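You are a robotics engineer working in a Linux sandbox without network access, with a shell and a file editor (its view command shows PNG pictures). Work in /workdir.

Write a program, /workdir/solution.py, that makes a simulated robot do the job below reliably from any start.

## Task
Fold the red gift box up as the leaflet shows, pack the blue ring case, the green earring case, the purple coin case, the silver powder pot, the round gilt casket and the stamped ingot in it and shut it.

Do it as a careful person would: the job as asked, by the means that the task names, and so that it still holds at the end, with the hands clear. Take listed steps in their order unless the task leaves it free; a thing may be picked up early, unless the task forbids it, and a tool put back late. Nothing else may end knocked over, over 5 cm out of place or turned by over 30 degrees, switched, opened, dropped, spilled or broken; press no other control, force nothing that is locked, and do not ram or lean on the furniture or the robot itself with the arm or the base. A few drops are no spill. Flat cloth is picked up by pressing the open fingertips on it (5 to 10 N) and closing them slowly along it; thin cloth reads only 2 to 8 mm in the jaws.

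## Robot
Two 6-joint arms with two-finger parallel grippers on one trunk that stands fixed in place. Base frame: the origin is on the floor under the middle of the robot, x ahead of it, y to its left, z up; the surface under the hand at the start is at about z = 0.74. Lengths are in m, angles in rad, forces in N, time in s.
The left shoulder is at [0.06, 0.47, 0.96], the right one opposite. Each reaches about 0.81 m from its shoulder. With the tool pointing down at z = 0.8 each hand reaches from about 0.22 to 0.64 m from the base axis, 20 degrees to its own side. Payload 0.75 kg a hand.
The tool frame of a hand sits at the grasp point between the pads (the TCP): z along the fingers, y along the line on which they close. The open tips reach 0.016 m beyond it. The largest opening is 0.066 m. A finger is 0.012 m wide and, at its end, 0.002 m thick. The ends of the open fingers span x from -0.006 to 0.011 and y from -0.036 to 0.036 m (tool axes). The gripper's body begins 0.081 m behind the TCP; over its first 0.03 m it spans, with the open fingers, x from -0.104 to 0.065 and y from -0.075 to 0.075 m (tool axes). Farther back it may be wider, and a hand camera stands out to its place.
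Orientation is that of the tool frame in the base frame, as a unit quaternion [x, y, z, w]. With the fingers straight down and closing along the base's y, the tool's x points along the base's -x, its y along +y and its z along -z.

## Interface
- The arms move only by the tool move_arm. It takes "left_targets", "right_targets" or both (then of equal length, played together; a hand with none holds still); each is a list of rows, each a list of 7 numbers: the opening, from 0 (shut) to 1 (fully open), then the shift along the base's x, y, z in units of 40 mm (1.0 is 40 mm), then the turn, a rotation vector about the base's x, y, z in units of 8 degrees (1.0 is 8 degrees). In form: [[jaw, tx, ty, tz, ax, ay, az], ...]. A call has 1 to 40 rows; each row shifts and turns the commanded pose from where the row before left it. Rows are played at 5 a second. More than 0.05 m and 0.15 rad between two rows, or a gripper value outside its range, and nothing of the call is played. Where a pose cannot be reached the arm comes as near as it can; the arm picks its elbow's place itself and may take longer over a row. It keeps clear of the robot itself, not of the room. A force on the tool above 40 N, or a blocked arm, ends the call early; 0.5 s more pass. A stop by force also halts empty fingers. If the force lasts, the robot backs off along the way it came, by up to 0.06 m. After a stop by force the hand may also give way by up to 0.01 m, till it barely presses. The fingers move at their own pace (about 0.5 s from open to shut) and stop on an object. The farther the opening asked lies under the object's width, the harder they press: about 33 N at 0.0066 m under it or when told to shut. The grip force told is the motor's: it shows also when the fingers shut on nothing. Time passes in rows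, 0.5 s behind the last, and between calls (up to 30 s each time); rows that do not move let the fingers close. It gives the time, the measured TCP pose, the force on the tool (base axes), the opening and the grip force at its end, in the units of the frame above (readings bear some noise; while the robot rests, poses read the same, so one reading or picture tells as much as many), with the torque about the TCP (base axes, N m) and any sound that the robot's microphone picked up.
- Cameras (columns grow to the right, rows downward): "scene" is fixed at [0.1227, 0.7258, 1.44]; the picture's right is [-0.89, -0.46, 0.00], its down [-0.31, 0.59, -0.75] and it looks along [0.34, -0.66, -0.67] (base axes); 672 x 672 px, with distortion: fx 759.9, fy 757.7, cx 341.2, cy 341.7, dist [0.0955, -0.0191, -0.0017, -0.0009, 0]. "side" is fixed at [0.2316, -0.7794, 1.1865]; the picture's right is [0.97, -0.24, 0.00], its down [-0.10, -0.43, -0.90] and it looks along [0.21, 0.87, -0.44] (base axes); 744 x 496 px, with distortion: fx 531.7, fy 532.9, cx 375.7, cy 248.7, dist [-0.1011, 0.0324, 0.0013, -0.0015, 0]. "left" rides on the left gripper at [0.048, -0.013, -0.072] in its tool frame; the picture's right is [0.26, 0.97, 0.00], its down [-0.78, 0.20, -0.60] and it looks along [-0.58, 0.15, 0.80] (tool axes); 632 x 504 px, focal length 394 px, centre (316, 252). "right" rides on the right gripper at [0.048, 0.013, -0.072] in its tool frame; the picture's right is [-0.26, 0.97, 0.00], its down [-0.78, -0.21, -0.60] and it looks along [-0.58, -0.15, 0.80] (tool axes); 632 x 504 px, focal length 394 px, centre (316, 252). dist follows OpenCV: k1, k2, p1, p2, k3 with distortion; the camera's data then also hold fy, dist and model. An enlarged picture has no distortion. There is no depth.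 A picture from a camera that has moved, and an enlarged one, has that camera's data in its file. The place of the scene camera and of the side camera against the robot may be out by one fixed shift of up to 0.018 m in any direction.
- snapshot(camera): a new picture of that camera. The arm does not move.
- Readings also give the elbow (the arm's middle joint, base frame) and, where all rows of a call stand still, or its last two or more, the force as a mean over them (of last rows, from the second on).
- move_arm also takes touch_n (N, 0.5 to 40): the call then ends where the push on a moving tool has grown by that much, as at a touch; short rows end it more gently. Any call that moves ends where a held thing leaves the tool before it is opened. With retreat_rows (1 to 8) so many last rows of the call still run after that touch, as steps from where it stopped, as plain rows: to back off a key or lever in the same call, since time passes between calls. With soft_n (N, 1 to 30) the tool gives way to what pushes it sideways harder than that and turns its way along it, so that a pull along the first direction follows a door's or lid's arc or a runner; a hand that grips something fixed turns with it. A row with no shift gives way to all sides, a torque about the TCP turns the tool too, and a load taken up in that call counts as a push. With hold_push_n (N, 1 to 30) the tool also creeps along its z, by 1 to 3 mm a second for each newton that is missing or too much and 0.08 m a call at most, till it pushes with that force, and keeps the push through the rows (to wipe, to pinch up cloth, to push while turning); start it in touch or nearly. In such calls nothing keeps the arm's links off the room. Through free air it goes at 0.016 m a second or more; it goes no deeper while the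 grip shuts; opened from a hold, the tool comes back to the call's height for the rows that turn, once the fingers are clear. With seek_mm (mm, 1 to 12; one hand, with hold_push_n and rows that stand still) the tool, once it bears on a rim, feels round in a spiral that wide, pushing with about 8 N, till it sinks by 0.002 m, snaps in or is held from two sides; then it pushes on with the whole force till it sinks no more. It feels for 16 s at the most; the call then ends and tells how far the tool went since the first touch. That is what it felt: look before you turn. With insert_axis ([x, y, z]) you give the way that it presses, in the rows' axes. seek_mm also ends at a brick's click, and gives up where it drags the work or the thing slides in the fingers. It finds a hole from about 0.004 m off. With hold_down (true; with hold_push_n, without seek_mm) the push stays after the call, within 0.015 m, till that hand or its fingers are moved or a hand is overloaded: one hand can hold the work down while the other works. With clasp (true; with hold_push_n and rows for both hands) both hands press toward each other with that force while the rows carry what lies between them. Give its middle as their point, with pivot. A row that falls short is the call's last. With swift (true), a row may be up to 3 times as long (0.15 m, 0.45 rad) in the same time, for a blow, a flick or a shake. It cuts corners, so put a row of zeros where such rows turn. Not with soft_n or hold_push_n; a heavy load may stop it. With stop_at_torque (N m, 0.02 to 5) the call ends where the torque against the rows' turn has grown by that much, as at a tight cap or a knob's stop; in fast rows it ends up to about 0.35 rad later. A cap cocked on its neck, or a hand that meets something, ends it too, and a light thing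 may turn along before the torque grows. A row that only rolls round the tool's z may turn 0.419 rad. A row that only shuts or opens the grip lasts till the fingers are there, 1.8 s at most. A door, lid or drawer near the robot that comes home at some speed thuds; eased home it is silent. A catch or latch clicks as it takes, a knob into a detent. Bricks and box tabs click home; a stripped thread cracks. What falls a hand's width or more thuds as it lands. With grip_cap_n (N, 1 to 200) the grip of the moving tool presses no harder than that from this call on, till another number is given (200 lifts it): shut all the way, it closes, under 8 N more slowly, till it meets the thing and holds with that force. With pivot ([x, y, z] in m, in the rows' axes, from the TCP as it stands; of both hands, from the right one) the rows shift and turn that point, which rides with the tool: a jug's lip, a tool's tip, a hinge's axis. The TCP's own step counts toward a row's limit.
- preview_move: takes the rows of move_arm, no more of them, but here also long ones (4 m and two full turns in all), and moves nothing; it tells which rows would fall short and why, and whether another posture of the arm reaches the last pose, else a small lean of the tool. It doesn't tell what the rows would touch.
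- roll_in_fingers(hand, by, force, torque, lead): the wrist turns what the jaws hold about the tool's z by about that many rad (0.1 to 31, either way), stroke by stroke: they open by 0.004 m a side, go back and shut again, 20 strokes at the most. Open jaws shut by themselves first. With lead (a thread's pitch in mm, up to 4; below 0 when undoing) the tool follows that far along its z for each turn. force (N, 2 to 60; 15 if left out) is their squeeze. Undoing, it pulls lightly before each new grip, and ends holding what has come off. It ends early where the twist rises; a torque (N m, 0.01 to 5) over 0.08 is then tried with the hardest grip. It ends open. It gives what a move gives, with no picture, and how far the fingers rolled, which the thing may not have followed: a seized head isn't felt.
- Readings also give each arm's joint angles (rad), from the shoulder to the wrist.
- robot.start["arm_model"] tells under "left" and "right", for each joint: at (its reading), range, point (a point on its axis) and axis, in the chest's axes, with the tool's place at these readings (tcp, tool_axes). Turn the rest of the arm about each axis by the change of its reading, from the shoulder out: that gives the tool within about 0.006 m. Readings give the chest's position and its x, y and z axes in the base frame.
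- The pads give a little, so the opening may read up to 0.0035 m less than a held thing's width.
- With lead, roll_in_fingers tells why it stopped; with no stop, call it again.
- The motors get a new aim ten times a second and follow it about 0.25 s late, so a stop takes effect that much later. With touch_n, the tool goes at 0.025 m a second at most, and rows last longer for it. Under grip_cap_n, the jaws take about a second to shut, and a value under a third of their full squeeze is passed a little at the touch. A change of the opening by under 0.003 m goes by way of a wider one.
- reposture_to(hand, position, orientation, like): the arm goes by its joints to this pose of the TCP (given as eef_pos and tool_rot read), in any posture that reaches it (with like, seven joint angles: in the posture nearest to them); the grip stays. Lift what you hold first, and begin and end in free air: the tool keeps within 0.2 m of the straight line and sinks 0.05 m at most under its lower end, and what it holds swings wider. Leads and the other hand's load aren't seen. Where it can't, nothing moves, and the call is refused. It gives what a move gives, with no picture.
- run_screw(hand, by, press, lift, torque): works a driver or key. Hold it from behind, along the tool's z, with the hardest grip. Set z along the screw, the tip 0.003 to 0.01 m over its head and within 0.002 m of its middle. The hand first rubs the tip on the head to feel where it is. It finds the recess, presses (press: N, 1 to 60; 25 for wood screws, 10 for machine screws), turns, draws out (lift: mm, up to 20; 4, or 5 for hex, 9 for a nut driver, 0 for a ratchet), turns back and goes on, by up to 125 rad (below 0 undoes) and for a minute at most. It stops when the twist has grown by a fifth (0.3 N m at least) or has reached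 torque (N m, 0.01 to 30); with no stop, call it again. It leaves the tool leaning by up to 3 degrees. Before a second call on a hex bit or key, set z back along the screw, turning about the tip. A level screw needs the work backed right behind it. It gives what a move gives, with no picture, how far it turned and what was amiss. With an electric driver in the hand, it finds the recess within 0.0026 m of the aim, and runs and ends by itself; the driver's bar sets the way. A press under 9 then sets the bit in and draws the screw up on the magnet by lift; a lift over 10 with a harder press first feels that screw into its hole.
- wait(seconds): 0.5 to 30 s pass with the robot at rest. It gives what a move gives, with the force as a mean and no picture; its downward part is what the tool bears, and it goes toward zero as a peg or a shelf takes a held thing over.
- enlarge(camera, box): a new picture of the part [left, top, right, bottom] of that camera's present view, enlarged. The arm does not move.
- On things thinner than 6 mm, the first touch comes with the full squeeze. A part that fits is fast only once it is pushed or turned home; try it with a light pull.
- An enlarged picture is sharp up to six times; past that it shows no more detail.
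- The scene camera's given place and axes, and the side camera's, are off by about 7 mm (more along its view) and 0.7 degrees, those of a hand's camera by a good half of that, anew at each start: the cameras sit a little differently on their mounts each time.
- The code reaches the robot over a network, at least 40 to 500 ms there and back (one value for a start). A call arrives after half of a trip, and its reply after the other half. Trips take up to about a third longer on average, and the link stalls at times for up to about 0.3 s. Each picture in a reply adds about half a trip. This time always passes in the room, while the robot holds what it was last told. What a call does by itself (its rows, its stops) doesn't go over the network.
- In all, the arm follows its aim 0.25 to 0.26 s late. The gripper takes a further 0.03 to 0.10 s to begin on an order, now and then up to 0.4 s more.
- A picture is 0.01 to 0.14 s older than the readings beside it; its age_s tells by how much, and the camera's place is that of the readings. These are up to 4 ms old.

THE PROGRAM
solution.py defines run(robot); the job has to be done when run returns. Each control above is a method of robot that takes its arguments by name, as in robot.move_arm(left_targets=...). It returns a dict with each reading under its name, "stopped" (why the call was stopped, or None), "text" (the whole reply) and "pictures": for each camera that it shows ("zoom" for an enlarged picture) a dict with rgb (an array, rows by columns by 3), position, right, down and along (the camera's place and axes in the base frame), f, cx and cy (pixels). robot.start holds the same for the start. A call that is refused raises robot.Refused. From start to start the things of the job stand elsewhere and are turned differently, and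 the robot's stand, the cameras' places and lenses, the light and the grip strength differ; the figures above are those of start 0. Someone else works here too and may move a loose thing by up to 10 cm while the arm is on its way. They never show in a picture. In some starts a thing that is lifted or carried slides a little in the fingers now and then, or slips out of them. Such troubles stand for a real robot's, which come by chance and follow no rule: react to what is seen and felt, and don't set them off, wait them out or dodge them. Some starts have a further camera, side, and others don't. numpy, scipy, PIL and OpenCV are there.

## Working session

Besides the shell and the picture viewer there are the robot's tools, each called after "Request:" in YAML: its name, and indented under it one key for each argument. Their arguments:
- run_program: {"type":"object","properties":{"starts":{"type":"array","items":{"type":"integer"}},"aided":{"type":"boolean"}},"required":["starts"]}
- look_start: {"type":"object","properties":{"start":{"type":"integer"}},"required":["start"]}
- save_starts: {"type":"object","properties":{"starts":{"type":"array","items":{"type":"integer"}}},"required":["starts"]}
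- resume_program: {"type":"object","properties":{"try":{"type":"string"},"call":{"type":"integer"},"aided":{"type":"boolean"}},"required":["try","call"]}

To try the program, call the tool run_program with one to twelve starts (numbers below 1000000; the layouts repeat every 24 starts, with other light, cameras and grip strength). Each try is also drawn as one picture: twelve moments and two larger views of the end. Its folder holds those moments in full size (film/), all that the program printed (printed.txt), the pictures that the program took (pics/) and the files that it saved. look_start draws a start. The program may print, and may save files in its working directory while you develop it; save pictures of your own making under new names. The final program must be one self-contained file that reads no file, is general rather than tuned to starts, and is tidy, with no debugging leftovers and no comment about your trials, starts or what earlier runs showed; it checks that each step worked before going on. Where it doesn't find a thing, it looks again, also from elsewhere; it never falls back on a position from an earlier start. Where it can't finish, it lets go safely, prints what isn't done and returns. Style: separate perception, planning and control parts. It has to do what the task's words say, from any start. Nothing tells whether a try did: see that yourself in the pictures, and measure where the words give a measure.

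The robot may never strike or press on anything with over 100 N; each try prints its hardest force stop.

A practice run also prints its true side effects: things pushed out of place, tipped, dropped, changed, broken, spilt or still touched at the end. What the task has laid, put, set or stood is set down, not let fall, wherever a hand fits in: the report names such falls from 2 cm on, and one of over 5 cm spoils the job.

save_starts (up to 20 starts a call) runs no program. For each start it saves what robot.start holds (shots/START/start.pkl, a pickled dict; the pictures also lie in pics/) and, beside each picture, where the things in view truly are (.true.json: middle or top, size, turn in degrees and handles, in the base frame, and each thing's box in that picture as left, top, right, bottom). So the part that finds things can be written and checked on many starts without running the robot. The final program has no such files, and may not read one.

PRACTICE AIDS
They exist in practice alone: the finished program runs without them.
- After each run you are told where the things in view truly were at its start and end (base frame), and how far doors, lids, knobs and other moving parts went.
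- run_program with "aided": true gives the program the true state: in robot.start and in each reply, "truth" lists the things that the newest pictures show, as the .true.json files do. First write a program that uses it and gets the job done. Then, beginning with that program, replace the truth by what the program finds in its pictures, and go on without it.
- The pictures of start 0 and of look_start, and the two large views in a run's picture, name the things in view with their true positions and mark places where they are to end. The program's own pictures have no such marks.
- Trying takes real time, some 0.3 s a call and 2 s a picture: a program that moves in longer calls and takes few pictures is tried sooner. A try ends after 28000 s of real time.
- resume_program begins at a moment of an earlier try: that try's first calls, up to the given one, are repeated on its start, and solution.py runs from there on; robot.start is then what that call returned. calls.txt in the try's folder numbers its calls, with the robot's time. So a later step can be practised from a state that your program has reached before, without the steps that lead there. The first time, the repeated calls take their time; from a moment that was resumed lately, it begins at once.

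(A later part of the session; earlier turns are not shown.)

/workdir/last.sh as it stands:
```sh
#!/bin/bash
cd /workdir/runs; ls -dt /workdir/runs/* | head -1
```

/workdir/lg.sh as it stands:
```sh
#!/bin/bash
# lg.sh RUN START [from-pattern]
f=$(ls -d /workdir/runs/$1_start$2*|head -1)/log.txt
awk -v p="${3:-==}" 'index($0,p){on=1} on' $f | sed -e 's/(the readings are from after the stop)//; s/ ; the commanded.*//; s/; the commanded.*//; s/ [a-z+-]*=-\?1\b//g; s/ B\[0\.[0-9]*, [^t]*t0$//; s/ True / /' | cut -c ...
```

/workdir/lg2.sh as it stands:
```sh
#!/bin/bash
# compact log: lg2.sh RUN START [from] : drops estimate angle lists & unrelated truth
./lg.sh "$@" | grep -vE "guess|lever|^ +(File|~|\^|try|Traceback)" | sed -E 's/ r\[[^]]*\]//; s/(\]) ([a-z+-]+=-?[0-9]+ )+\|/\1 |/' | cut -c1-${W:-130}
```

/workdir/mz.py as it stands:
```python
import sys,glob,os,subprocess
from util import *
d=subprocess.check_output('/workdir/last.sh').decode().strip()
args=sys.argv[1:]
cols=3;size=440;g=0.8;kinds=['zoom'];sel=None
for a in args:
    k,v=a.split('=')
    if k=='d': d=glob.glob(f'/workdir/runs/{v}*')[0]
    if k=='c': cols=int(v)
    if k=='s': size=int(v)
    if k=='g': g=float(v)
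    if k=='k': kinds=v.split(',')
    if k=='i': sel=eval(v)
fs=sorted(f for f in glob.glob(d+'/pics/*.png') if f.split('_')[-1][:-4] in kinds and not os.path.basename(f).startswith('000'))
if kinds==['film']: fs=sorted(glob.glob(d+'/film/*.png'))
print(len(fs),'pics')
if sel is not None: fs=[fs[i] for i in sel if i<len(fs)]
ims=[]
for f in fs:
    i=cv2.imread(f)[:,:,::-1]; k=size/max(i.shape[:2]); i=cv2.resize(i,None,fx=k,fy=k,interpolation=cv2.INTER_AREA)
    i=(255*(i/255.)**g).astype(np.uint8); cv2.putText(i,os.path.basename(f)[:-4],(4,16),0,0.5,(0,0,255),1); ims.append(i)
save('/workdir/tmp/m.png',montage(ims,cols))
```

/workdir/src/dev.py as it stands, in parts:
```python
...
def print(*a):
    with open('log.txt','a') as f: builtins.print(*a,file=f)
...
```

View /workdir/start0/pics/000_side.png

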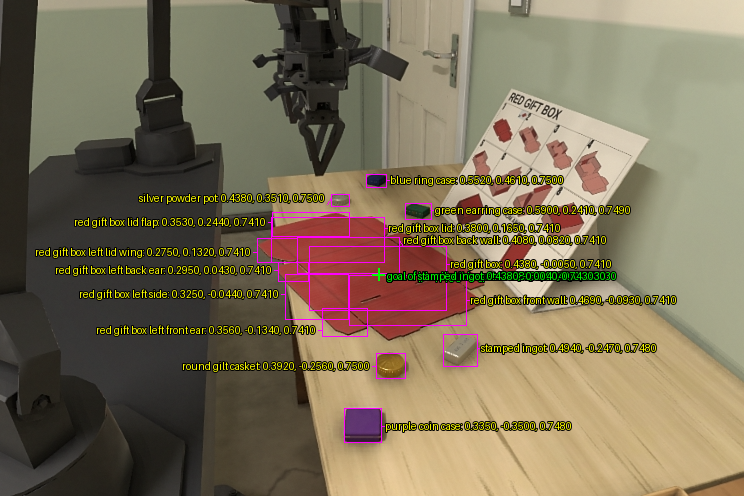

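```bash
cd /workdir && W=170 ./lg2.sh 019 3 "== front" | head -50; python3 mz.py d=019_start3 k=zoom c=3 s=500
```

```text
== front lean 0
#179 look r False (20, 26, 0.1)  B[0.4059 -0.0552 0.9] | bear+=86 inner=22 bear-=88 side+=83 side-=86
#181 roll2 r e[1.0 -4.7 -2.8] F[-7 -4 4] o0.0 g26 | inner=21 bear+=86 bear-=88 side+=83 fear+=80
#182 roll4 r e[4.9 -6.0 -5.0] F[-2 -2 -9] o0.0 g26 | inner=39 top=10 bear+=86 front=19 bear-=88 side+=83 fear+=80
#183 roll6 r e[7.6 -4.7 0.5] F[-7 -5 6] o59.8 g0 | top=15 inner=57 front=64 bear+=86 fear+=84 bear-=87 fear-=84
#185 roll7 r e[7.5 -3.9 -0.3] F[-5 -5 5] o62.5 g0 | top=14 inner=56 front=87 bear+=86 fear+=89 fear-=89 bear-=87
#186 roll8 r e[7.7 -3.5 1.5] F[-3 -4 7] o56.4 g1 | top=15 inner=79 front=88 bear+=86 fear+=89 fear-=89 bear-=87
#187 roll9 r e[6.3 -3.7 1.0] F[-6 -6 6] o35.2 g1 | top=14 inner=104 front=88 bear+=86 fear+=89 fear-=89 bear-=87
#189 roll10 r e[6.4 0.0 6.5] F[-6 -7 15] o26.2 g5 | top=16 inner=112 front=91 bear+=86 fear+=91 fear-=91 bear-=87
#190 roll11 r e[4.1 2.7 6.7] F[-4 -5 13] o23.5 g29 | top=24 inner=116 front=90 bear+=86 fear+=90 fear-=90 bear-=87
#192 roll12 r e[4.2 3.0 9.3] F[5 4 17] o18.1 g25 | top=31 inner=119 front=90 bear+=86 fear+=90 fear-=90 bear-=87
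#193 squeeze r e[4.4 0.4 8.1] F[-4 -4 16] o11.4 g25 | top=43 inner=124 front=90 bear+=86 fear+=90 fear-=90 bear-=87
#195 down r e[4.2 -3.1 9.7] F[-11 -13 36] o8.1 g28 | top=56 inner=122 front=91 bear+=86 fear+=90 fear-=90 bear-=87
#197 off r e[-4.1 -1.1 -11.4] F[-1 -0 -6] o65.8 g0 | inner=71 bear+=86 top=26 front=51 bear-=87 side+=83 fear-=85
#202 look r False (15, 17, 0.1)  B[0.4059 -0.0552 0.9] | top=26 inner=71 fear-=85 front=51 fear+=82
#204 look r (126, 197, 5.3)  B[0.4057 -0.0548 1.1] | fear-=85 side-=87 inner=71 top=26 front=51 bear-=87 fear+=
== carry left 0 [ 0.4057 -0.0548  0.0189] [ 0.43 -0.02  0.  ]
#208 grasp l e[1.5 1.3 -0.8] F[2 -4 6] o1.6 g33 | side-=87 bear-=87 fear-=85 inner=71 front=51 top=26
#209 carry l e[-4.3 -1.1 0.2] F[8 -14 -2] o1.6 g33 | side-=87 bear-=87 fear-=85 inner=71 front=51 top=26 B[0.431, -0.023, 0.742],0,t1
   felt [ 0.4256 -0.0215 -0.003 ]
#211 look l False (32, 90, 0.2)  B[0.4256 -0.0215 -0.2] | side-=87 bear-=87 fear-=84 inner=71 front=51 top=26
#213 look l False (84, 204, 0.8)  B[0.4256 -0.0215 -0.2] | bear-=87 side-=87 fear-=84 bear+=86 inner=71
#215 look l False (112, 226, 0.7)  B[0.4256 -0.0215 -0.2] | bear-=87 side-=87 fear-=84 bear+=86
#217 look l False (79, 240, 0.4)  B[0.4256 -0.0215 -0.2] | bear-=87 side-=87 bear+=86 fear-=84
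Traceback (most recent call last):
<run_path>.Failed: the box is not where it should be

6 pics
```

View /workdir/tmp/m.png

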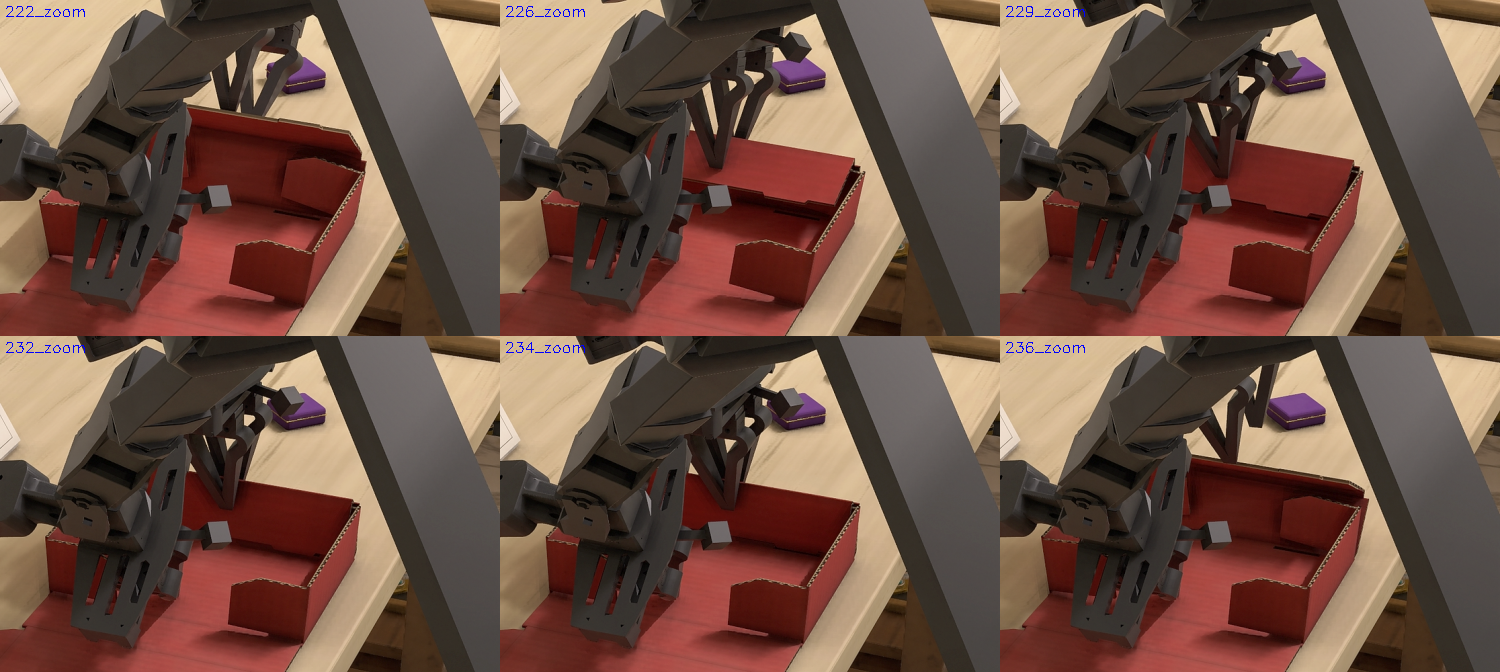

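```bash
cd /workdir && grep -n "TEXT" runs/019_start7/log.txt | cut -c1-220 | head -8; python3 - <<'E'
import json,numpy as np
np.set_printoptions(precision=3,suppress=True,linewidth=200)
D=[json.loads(l) for l in open('runs/019_start7/data.jsonl')]
k=0
for d in D:
    e=np.abs(np.array(d['q'])-d['goal']).max()
    if d['goal'][1]>1.0 and k<14: k+=1; print(d['tag'][:14],np.array(d['goal']),None if d['qc'] is None else np.array(d['qc'])[:3],np.array(d['q'])[:5])
E
cat dry.py
```

```text
72:   TEXT left hand out of reach, approached as far as the arm can: row 8 (row 8: the arm can't take that pose from this posture; short by 0.018 m and 0.07 rad)
73:   TEXT left hand out of reach, approached as far as the arm can: row 10 (row 10: joint 2 at its end (1 is at the shoulder); short by 0.003 m and 0.035 rad)
75:   TEXT left hand out of reach, approached as far as the arm can: row 2 (row 2: joint 2 at its end (1 is at the shoulder); short by 0.006 m and 0.0 rad)
77:   TEXT left hand out of reach, approached as far as the arm can: row 1 (row 1: joint 2 at its end (1 is at the shoulder); short by 0.016 m and 0.087 rad)
90:   TEXT left hand out of reach, approached as far as the arm can: row 1 (row 1: joint 2 at its end (1 is at the shoulder); short by 0.009 m and 0.0 rad)
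93:   TEXT left hand out of reach, approached as far as the arm can: row 1 (row 1: joint 2 at its end (1 is at the shoulder); short by 0.006 m and 0.0 rad)
95:   TEXT left hand out of reach, approached as far as the arm can: row 1 (row 1: joint 2 at its end (1 is at the shoulder); short by 0.012 m and 0.035 rad)
97:   TEXT left hand out of reach, approached as far as the arm can: row 9 (row 9: the arm is stretched; short by 0.004 m and 0.052 rad)
turn->56,48 [ 0.762  1.112  0.991  1.172  1.122 -0.759] [1.066 0.882 1.374] [0.758 1.116 0.993 1.163 1.113]
turn->69,47 [ 0.767  1.121  0.976  1.169  1.125 -0.754] [1.058 0.888 1.367] [0.778 1.121 0.981 1.171 1.123]
wrap a21->135, [ 0.755  1.118  0.96   1.061  1.058 -0.765] [1.037 0.874 1.335] [0.767 1.122 0.957 1.057 1.075]
wrap a41->160, [ 0.783  1.04   1.033  0.889  0.901 -0.764] [0.995 0.889 1.306] [0.815 1.034 1.041 0.884 0.909]
dwell25 [ 0.783  1.04   1.033  0.889  0.901 -0.764] [0.79  1.051 1.055] [0.815 1.033 1.045 0.885 0.903]
wrap a45->160, [ 0.769  1.035  1.053  0.929  0.881 -0.814] [0.971 0.882 1.334] [0.793 1.033 1.054 0.926 0.895]
dwell25 [ 0.769  1.035  1.053  0.929  0.881 -0.814] [0.774 1.046 1.074] [0.796 1.026 1.066 0.921 0.878]
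wrap a47->160, [ 0.757  1.047  1.027  0.92   0.9   -0.811] [0.954 0.889 1.321] [0.782 1.043 1.037 0.929 0.908]
dwell25 [ 0.757  1.047  1.027  0.92   0.9   -0.811] [0.761 1.06  1.045] [0.783 1.041 1.04  0.926 0.902]
free [ 0.56   1.084  0.795  0.378  1.148 -1.1  ] [0.585 0.954 0.856] [0.554 1.075 0.811 0.382 1.148]
land [ 0.56   1.097  0.794  0.379  1.137 -1.104] [0.555 1.082 0.778] [0.556 1.098 0.786 0.375 1.151]
level [ 0.557  1.079  0.824  0.376  1.116 -1.112] [0.559 1.123 0.759] [0.56  1.088 0.805 0.364 1.135]
level [ 0.559  1.069  0.844  0.374  1.099 -1.116] [0.562 1.082 0.806] [0.561 1.08  0.821 0.362 1.12 ]
level [ 0.56   1.062  0.859  0.371  1.084 -1.118] [0.563 1.072 0.825] [0.561 1.071 0.84  0.363 1.1  ]
# kinematic dry run of an experiment: ideal robot, no vision
import sys,builtins
src=open('solution.py').read(); G={}; exec(src,G); globals().update({k:v for k,v in G.items() if k!='print'})
STARTS={0:(.438,-.005,19),1:(.475,.004,-6),2:(.425,.047,-24),3:(.447,-.121,-11),4:(.447,-.114,13),5:(.456,-.042,3),6:(.455,-.005,2),7:(.461,-.071,20),8:(.455,.085,25),9:(.419,-.042,7),10:(.429,-.106,-8),11:(.479,.035,2),12:(.473,-.032,22),13:(.467,-.121,14),14:(.454,-.03,-10),15:(.455,-.056,7),16:(.433,-.053,17),17:(.425,-.102,-8),18:(.467,-.01,10),19:(.431,-.095,25),20:(.45,-.073,-2),21:(.431,-.061,13),22:(.485,.01,-6),23:(.439,.069,-11)}
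import util
out=[]; G['print']=lambda *a:out.append(' '.join(map(str,a)))
def move(s,steps,learn=False,tag='free',**kw):
    s.blocked=False; rows,owner=s.rows(steps); s.t+=len(owner)*0.2+0.9
    for h,v in steps.items(): h.q=h.goal; h.cmd=v[-1][1:]; h.opening=max(h.gap,0.045); h.T=h.T*0
    return True
def repose(s,h,p,R): h.q=h.goal=h.need(p,R); h.cmd=fk(h.name,h.q)
def look(s,*a,**k): s.t+=1.3; return True
Arms.move=move; Arms.repose=repose; Arms.look=look; Arms.zoom=lambda *a:None; Arms.t=0
class Rb:
    def wait(s,seconds): return None
_read=Arms.read
Arms.read=lambda s,r:r and _read(s,r)
Arms.report=lambda *a:None
for k in map(int,sys.argv[1:]) if len(sys.argv)>1 else STARTS:
    r=Rb(); r.start=util.load(k); x,y,a=STARTS[k]; G['find_blank']=lambda v:(np.array([x,y,np.radians(a)]),1); r.start['pictures']={}; r.start['text']=''; out.clear()
    G['run'](r); print(k,' '.join(l[3:].replace(' lean ',':').replace(' left','L').replace(' right','R').split('[')[0] for l in out if l.startswith('==')),[l[-150:] for l in out if 'Traceback' in l or 'Error' in l or 'Failed' in l])
```

```bash
cd /workdir && W=150 ./lg2.sh 019 3 "== side-" | grep -E "==|wrap|dwell|look|turn|shut" | head -48
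```

```text
== side- right lean 4
#17 look r (151, 155, 2.6)  B[0.4437 -0.1180 -10.6]  | 
#21 shut r e[-0.9 0.1 -0.1] F[-7 -11 28] o56.4 g13 | 
#22 turn->56,48 r e[-0.1 -0.3 -4.9] F[3 2 0] o36.1 g0 | side-=23
#23 turn->56,48 r e[3.8 -1.9 -4.9] F[-7 -5 8] o35.6 g0 | side-=23
#25 look r (145, 152, 0.0) (54, 58) B[0.4428 -0.1183 -10.7] | side-=23
#28 shut r e[1.3 -0.1 -0.0] F[-3 -6 20] o52.6 g12 | side-=24
#29 turn->74,45 r e[-0.1 -0.4 -2.0] F[-11 -9 19] o37.3 g10 | side-=76
#31 look r (116, 138, 1.1) (41, 54) B[0.4495 -0.1181 -9.9] | side-=37
#34 wrap a23->135,16 r e[-5.1 -1.0 -2.2] F[-12 -11 23] o11.9 g0 | side-=130
#36 look r (110, 112, 0.8) (30, 31) B[0.4553 -0.1170 -9.8] | side-=68
#39 wrap a43->146,24 r e[-7.5 1.4 1.0] F[-11 -8 4] o22.4 g0 | side-=112
#40 wrap a43->146,24 r e[-5.3 2.3 -1.9] F[2 2 19] o20.1 g0 | side-=115
#41 dwell25 r e[-4.5 2.6 -1.9] F[-2 -0 17] o20.5 g0 | side-=115
#43 look r (109, 118, 10.4) (33, 33) B[0.4763 -0.1144 -6.7] | side-=72
#46 wrap a46->146,27 r e[-2.0 -0.4 2.1] F[1 0 2] o28.2 g2 | side-=140 fear-=-12 bear-=-13
#47 wrap a46->146,27 r e[-2.5 -0.1 1.4] F[3 2 14] o25.7 g5 | side-=142 fear-=-11 bear-=-11
#48 dwell25 r e[-2.7 0.1 -0.6] F[1 0 12] o25.4 g3 | side-=145 fear-=-20 bear-=-20
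#50 look r False (0, 169, 2.8) (36, 82) B[0.4763 -0.1144 -6.7] | side-=86 fear-=-7 bear-=-7
#52 look r (134, 167, 0.8) (33, 51) B[0.4825 -0.1086 -5.4] | fear-=-7 side-=86 bear-=-7
== carry right 0 [ 0.4825 -0.1086 -0.0946] [0.41  0.055 0.   ]
#60 look r (94, 101, 0.5)  B[0.4112 0.0529 -0.8] | side-=86 fear-=-7 bear-=-7
== side+ left lean 18
#63 look l (75, 90, 0.2)  B[0.4116 0.0532 -0.8] | 
#68 shut l e[-0.2 -0.5 -0.3] F[12 -6 14] o56.4 g12 | 
#69 turn->55,48 l e[-6.1 -1.5 -4.7] F[5 -1 20] o36.3 g0 | side+=13
#71 look l (64, 81, 1.0) (41, 49) B[0.4079 0.0548 1.0] | side+=13
#74 shut l e[0.3 -0.5 0.4] F[12 -7 14] o58.7 g11 | side+=14
#75 turn->66,47 l e[-0.3 0.6 -0.9] F[2 1 26] o42.6 g12 | side+=61
#77 look l (36, 38, 1.3) (16, 16) B[0.4006 0.0551 1.9] | side+=29
#80 shut l e[0.1 -0.7 0.4] F[8 -6 14] o48.7 g8 | side+=30
#81 turn->79,43 l e[-2.5 1.0 -2.1] F[2 1 25] o35.0 g12 | side+=83
#83 look l (47, 52, 2.4) (26, 28) B[0.3914 0.0556 4.5] | side+=40
#86 wrap a25->135,17 l e[2.2 1.5 -1.0] F[3 -2 18] o13.8 g1 | side+=135 side-=86
#88 look l (62, 65, 0.6) (40, 41) B[0.3867 0.0579 5.1] | side+=69
#91 wrap a44->146,25 l e[6.0 1.1 8.2] F[2 -2 2] o25.9 g2 | side+=122 side-=86
#92 wrap a44->146,25 l e[-2.2 4.3 0.5] F[2 -2 7] o23.7 g0 | side+=126 side-=86
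#93 dwell25 l e[-2.4 4.3 0.2] F[0 0 10] o23.6 g0 | side+=126 side-=85
#95 look l (51, 58, 5.1) (32, 34) B[0.3709 0.0571 5.2] | side+=74
#98 wrap a47->146,27 l e[4.6 0.0 3.1] F[-1 2 12] o25.7 g5 | side+=142 bear+=-11 fear+=-11 side-=85
#99 dwell25 l e[9.7 6.8 -0.0] F[2 1 11] o25.1 g0 | side+=117 side-=85
#101 look l False (0, 58, 1.4) (0, 0) B[0.3709 0.0571 5.2] | side+=82
#103 look l (62, 70, 2.2) (57, 59) B[0.3504 0.0592 5.1] | side+=82 bear-=-7 side-=85
#107 wrap a47->146,27 l e[7.6 0.8 1.8] F[0 0 9] o25.0 g2 | side+=142 bear+=-10 fear+=-10 side-=85
#108 dwell25 l e[9.5 2.5 1.0] F[2 -0 9] o25.6 g2 | side+=137 bear+=-6 fear+=-6 side-=85
#110 look l (64, 66, 1.4) (37, 37) B[0.3427 0.0620 5.1] | side+=83
== carry left 0 [0.3427 0.062  0.089 ] [0.395 0.05  0.   ]
#117 look l (60, 72, 0.5)  B[0.3982 0.0514 0.8] | side-=86 bear-=-7 fear-=-7
```

```bash
cd /workdir && grep -h -B1 "held" runs/019_start{3,12,15,17,20}/log.txt | grep -v "^--" | cut -c1-170 | sed -E 's/ r\[[^]]*\]//' | head -40; grep -c "wrap a" runs/019_start{3,12,15,17,20}/log.txt
```

```text
#22 turn->56,48 r e[-0.1 -0.3 -4.9] F[3 2 0] o36.1 g0 | side-=23 B[0.446, -0.121, 0.741],-11,t0
   TEXT stopped in row 9 (right hand): the held thing left the tool; the commanded pose is now the measured one
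#39 wrap a43->146,24 r e[-7.5 1.4 1.0] F[-11 -8 4] o22.4 g0 | side-=112 fear-=-1 bear-=-1 B[0.473, -0.116, 0.742],-7,t0
   TEXT stopped in row 16 (right hand): the held thing left the tool; the commanded pose is now the measured one
#46 wrap a46->146,27 r e[-2.0 -0.4 2.1] F[1 0 2] o28.2 g2 | side-=140 fear-=-12 bear-=-13 B[0.481, -0.115, 0.741],-7,t0
   TEXT stopped in row 16 (right hand): the held thing left the tool; the commanded pose is now the measured one
#91 wrap a44->146,25 l e[6.0 1.1 8.2] F[2 -2 2] o25.9 g2 | side+=122 side-=86 B[0.387, 0.055, 0.741],5,t0
   TEXT stopped in row 16 (left hand): the held thing left the tool; the commanded pose is now the measured one
#46 wrap a41->160,17 l e[-24.2 -3.8 1.3] F[-3 3 3] o15.3 g1 | side-=117 B[0.477, -0.034, 0.741],22,t0
   TEXT stopped in row 16 (left hand): the held thing left the tool; the commanded pose is now the measured one
#47 wrap a41->160,17 l e[-27.7 -4.3 1.6] F[-1 2 0] o15.5 g0 | side-=110 B[0.477, -0.033, 0.741],21,t0
   TEXT stopped in row 1 (left hand): the held thing left the tool; the commanded pose is now the measured one
#27 turn->77,44 r e[2.8 -1.2 -4.0] F[-8 -3 15] o32.3 g1 | side-=100 B[0.43, -0.102, 0.741],-8,t0
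   TEXT stopped in row 1 (right hand): the held thing left the tool; the commanded pose is now the measured one
runs/019_start3/log.txt:10
runs/019_start12/log.txt:9
runs/019_start15/log.txt:0
runs/019_start17/log.txt:3
runs/019_start20/log.txt:0
```

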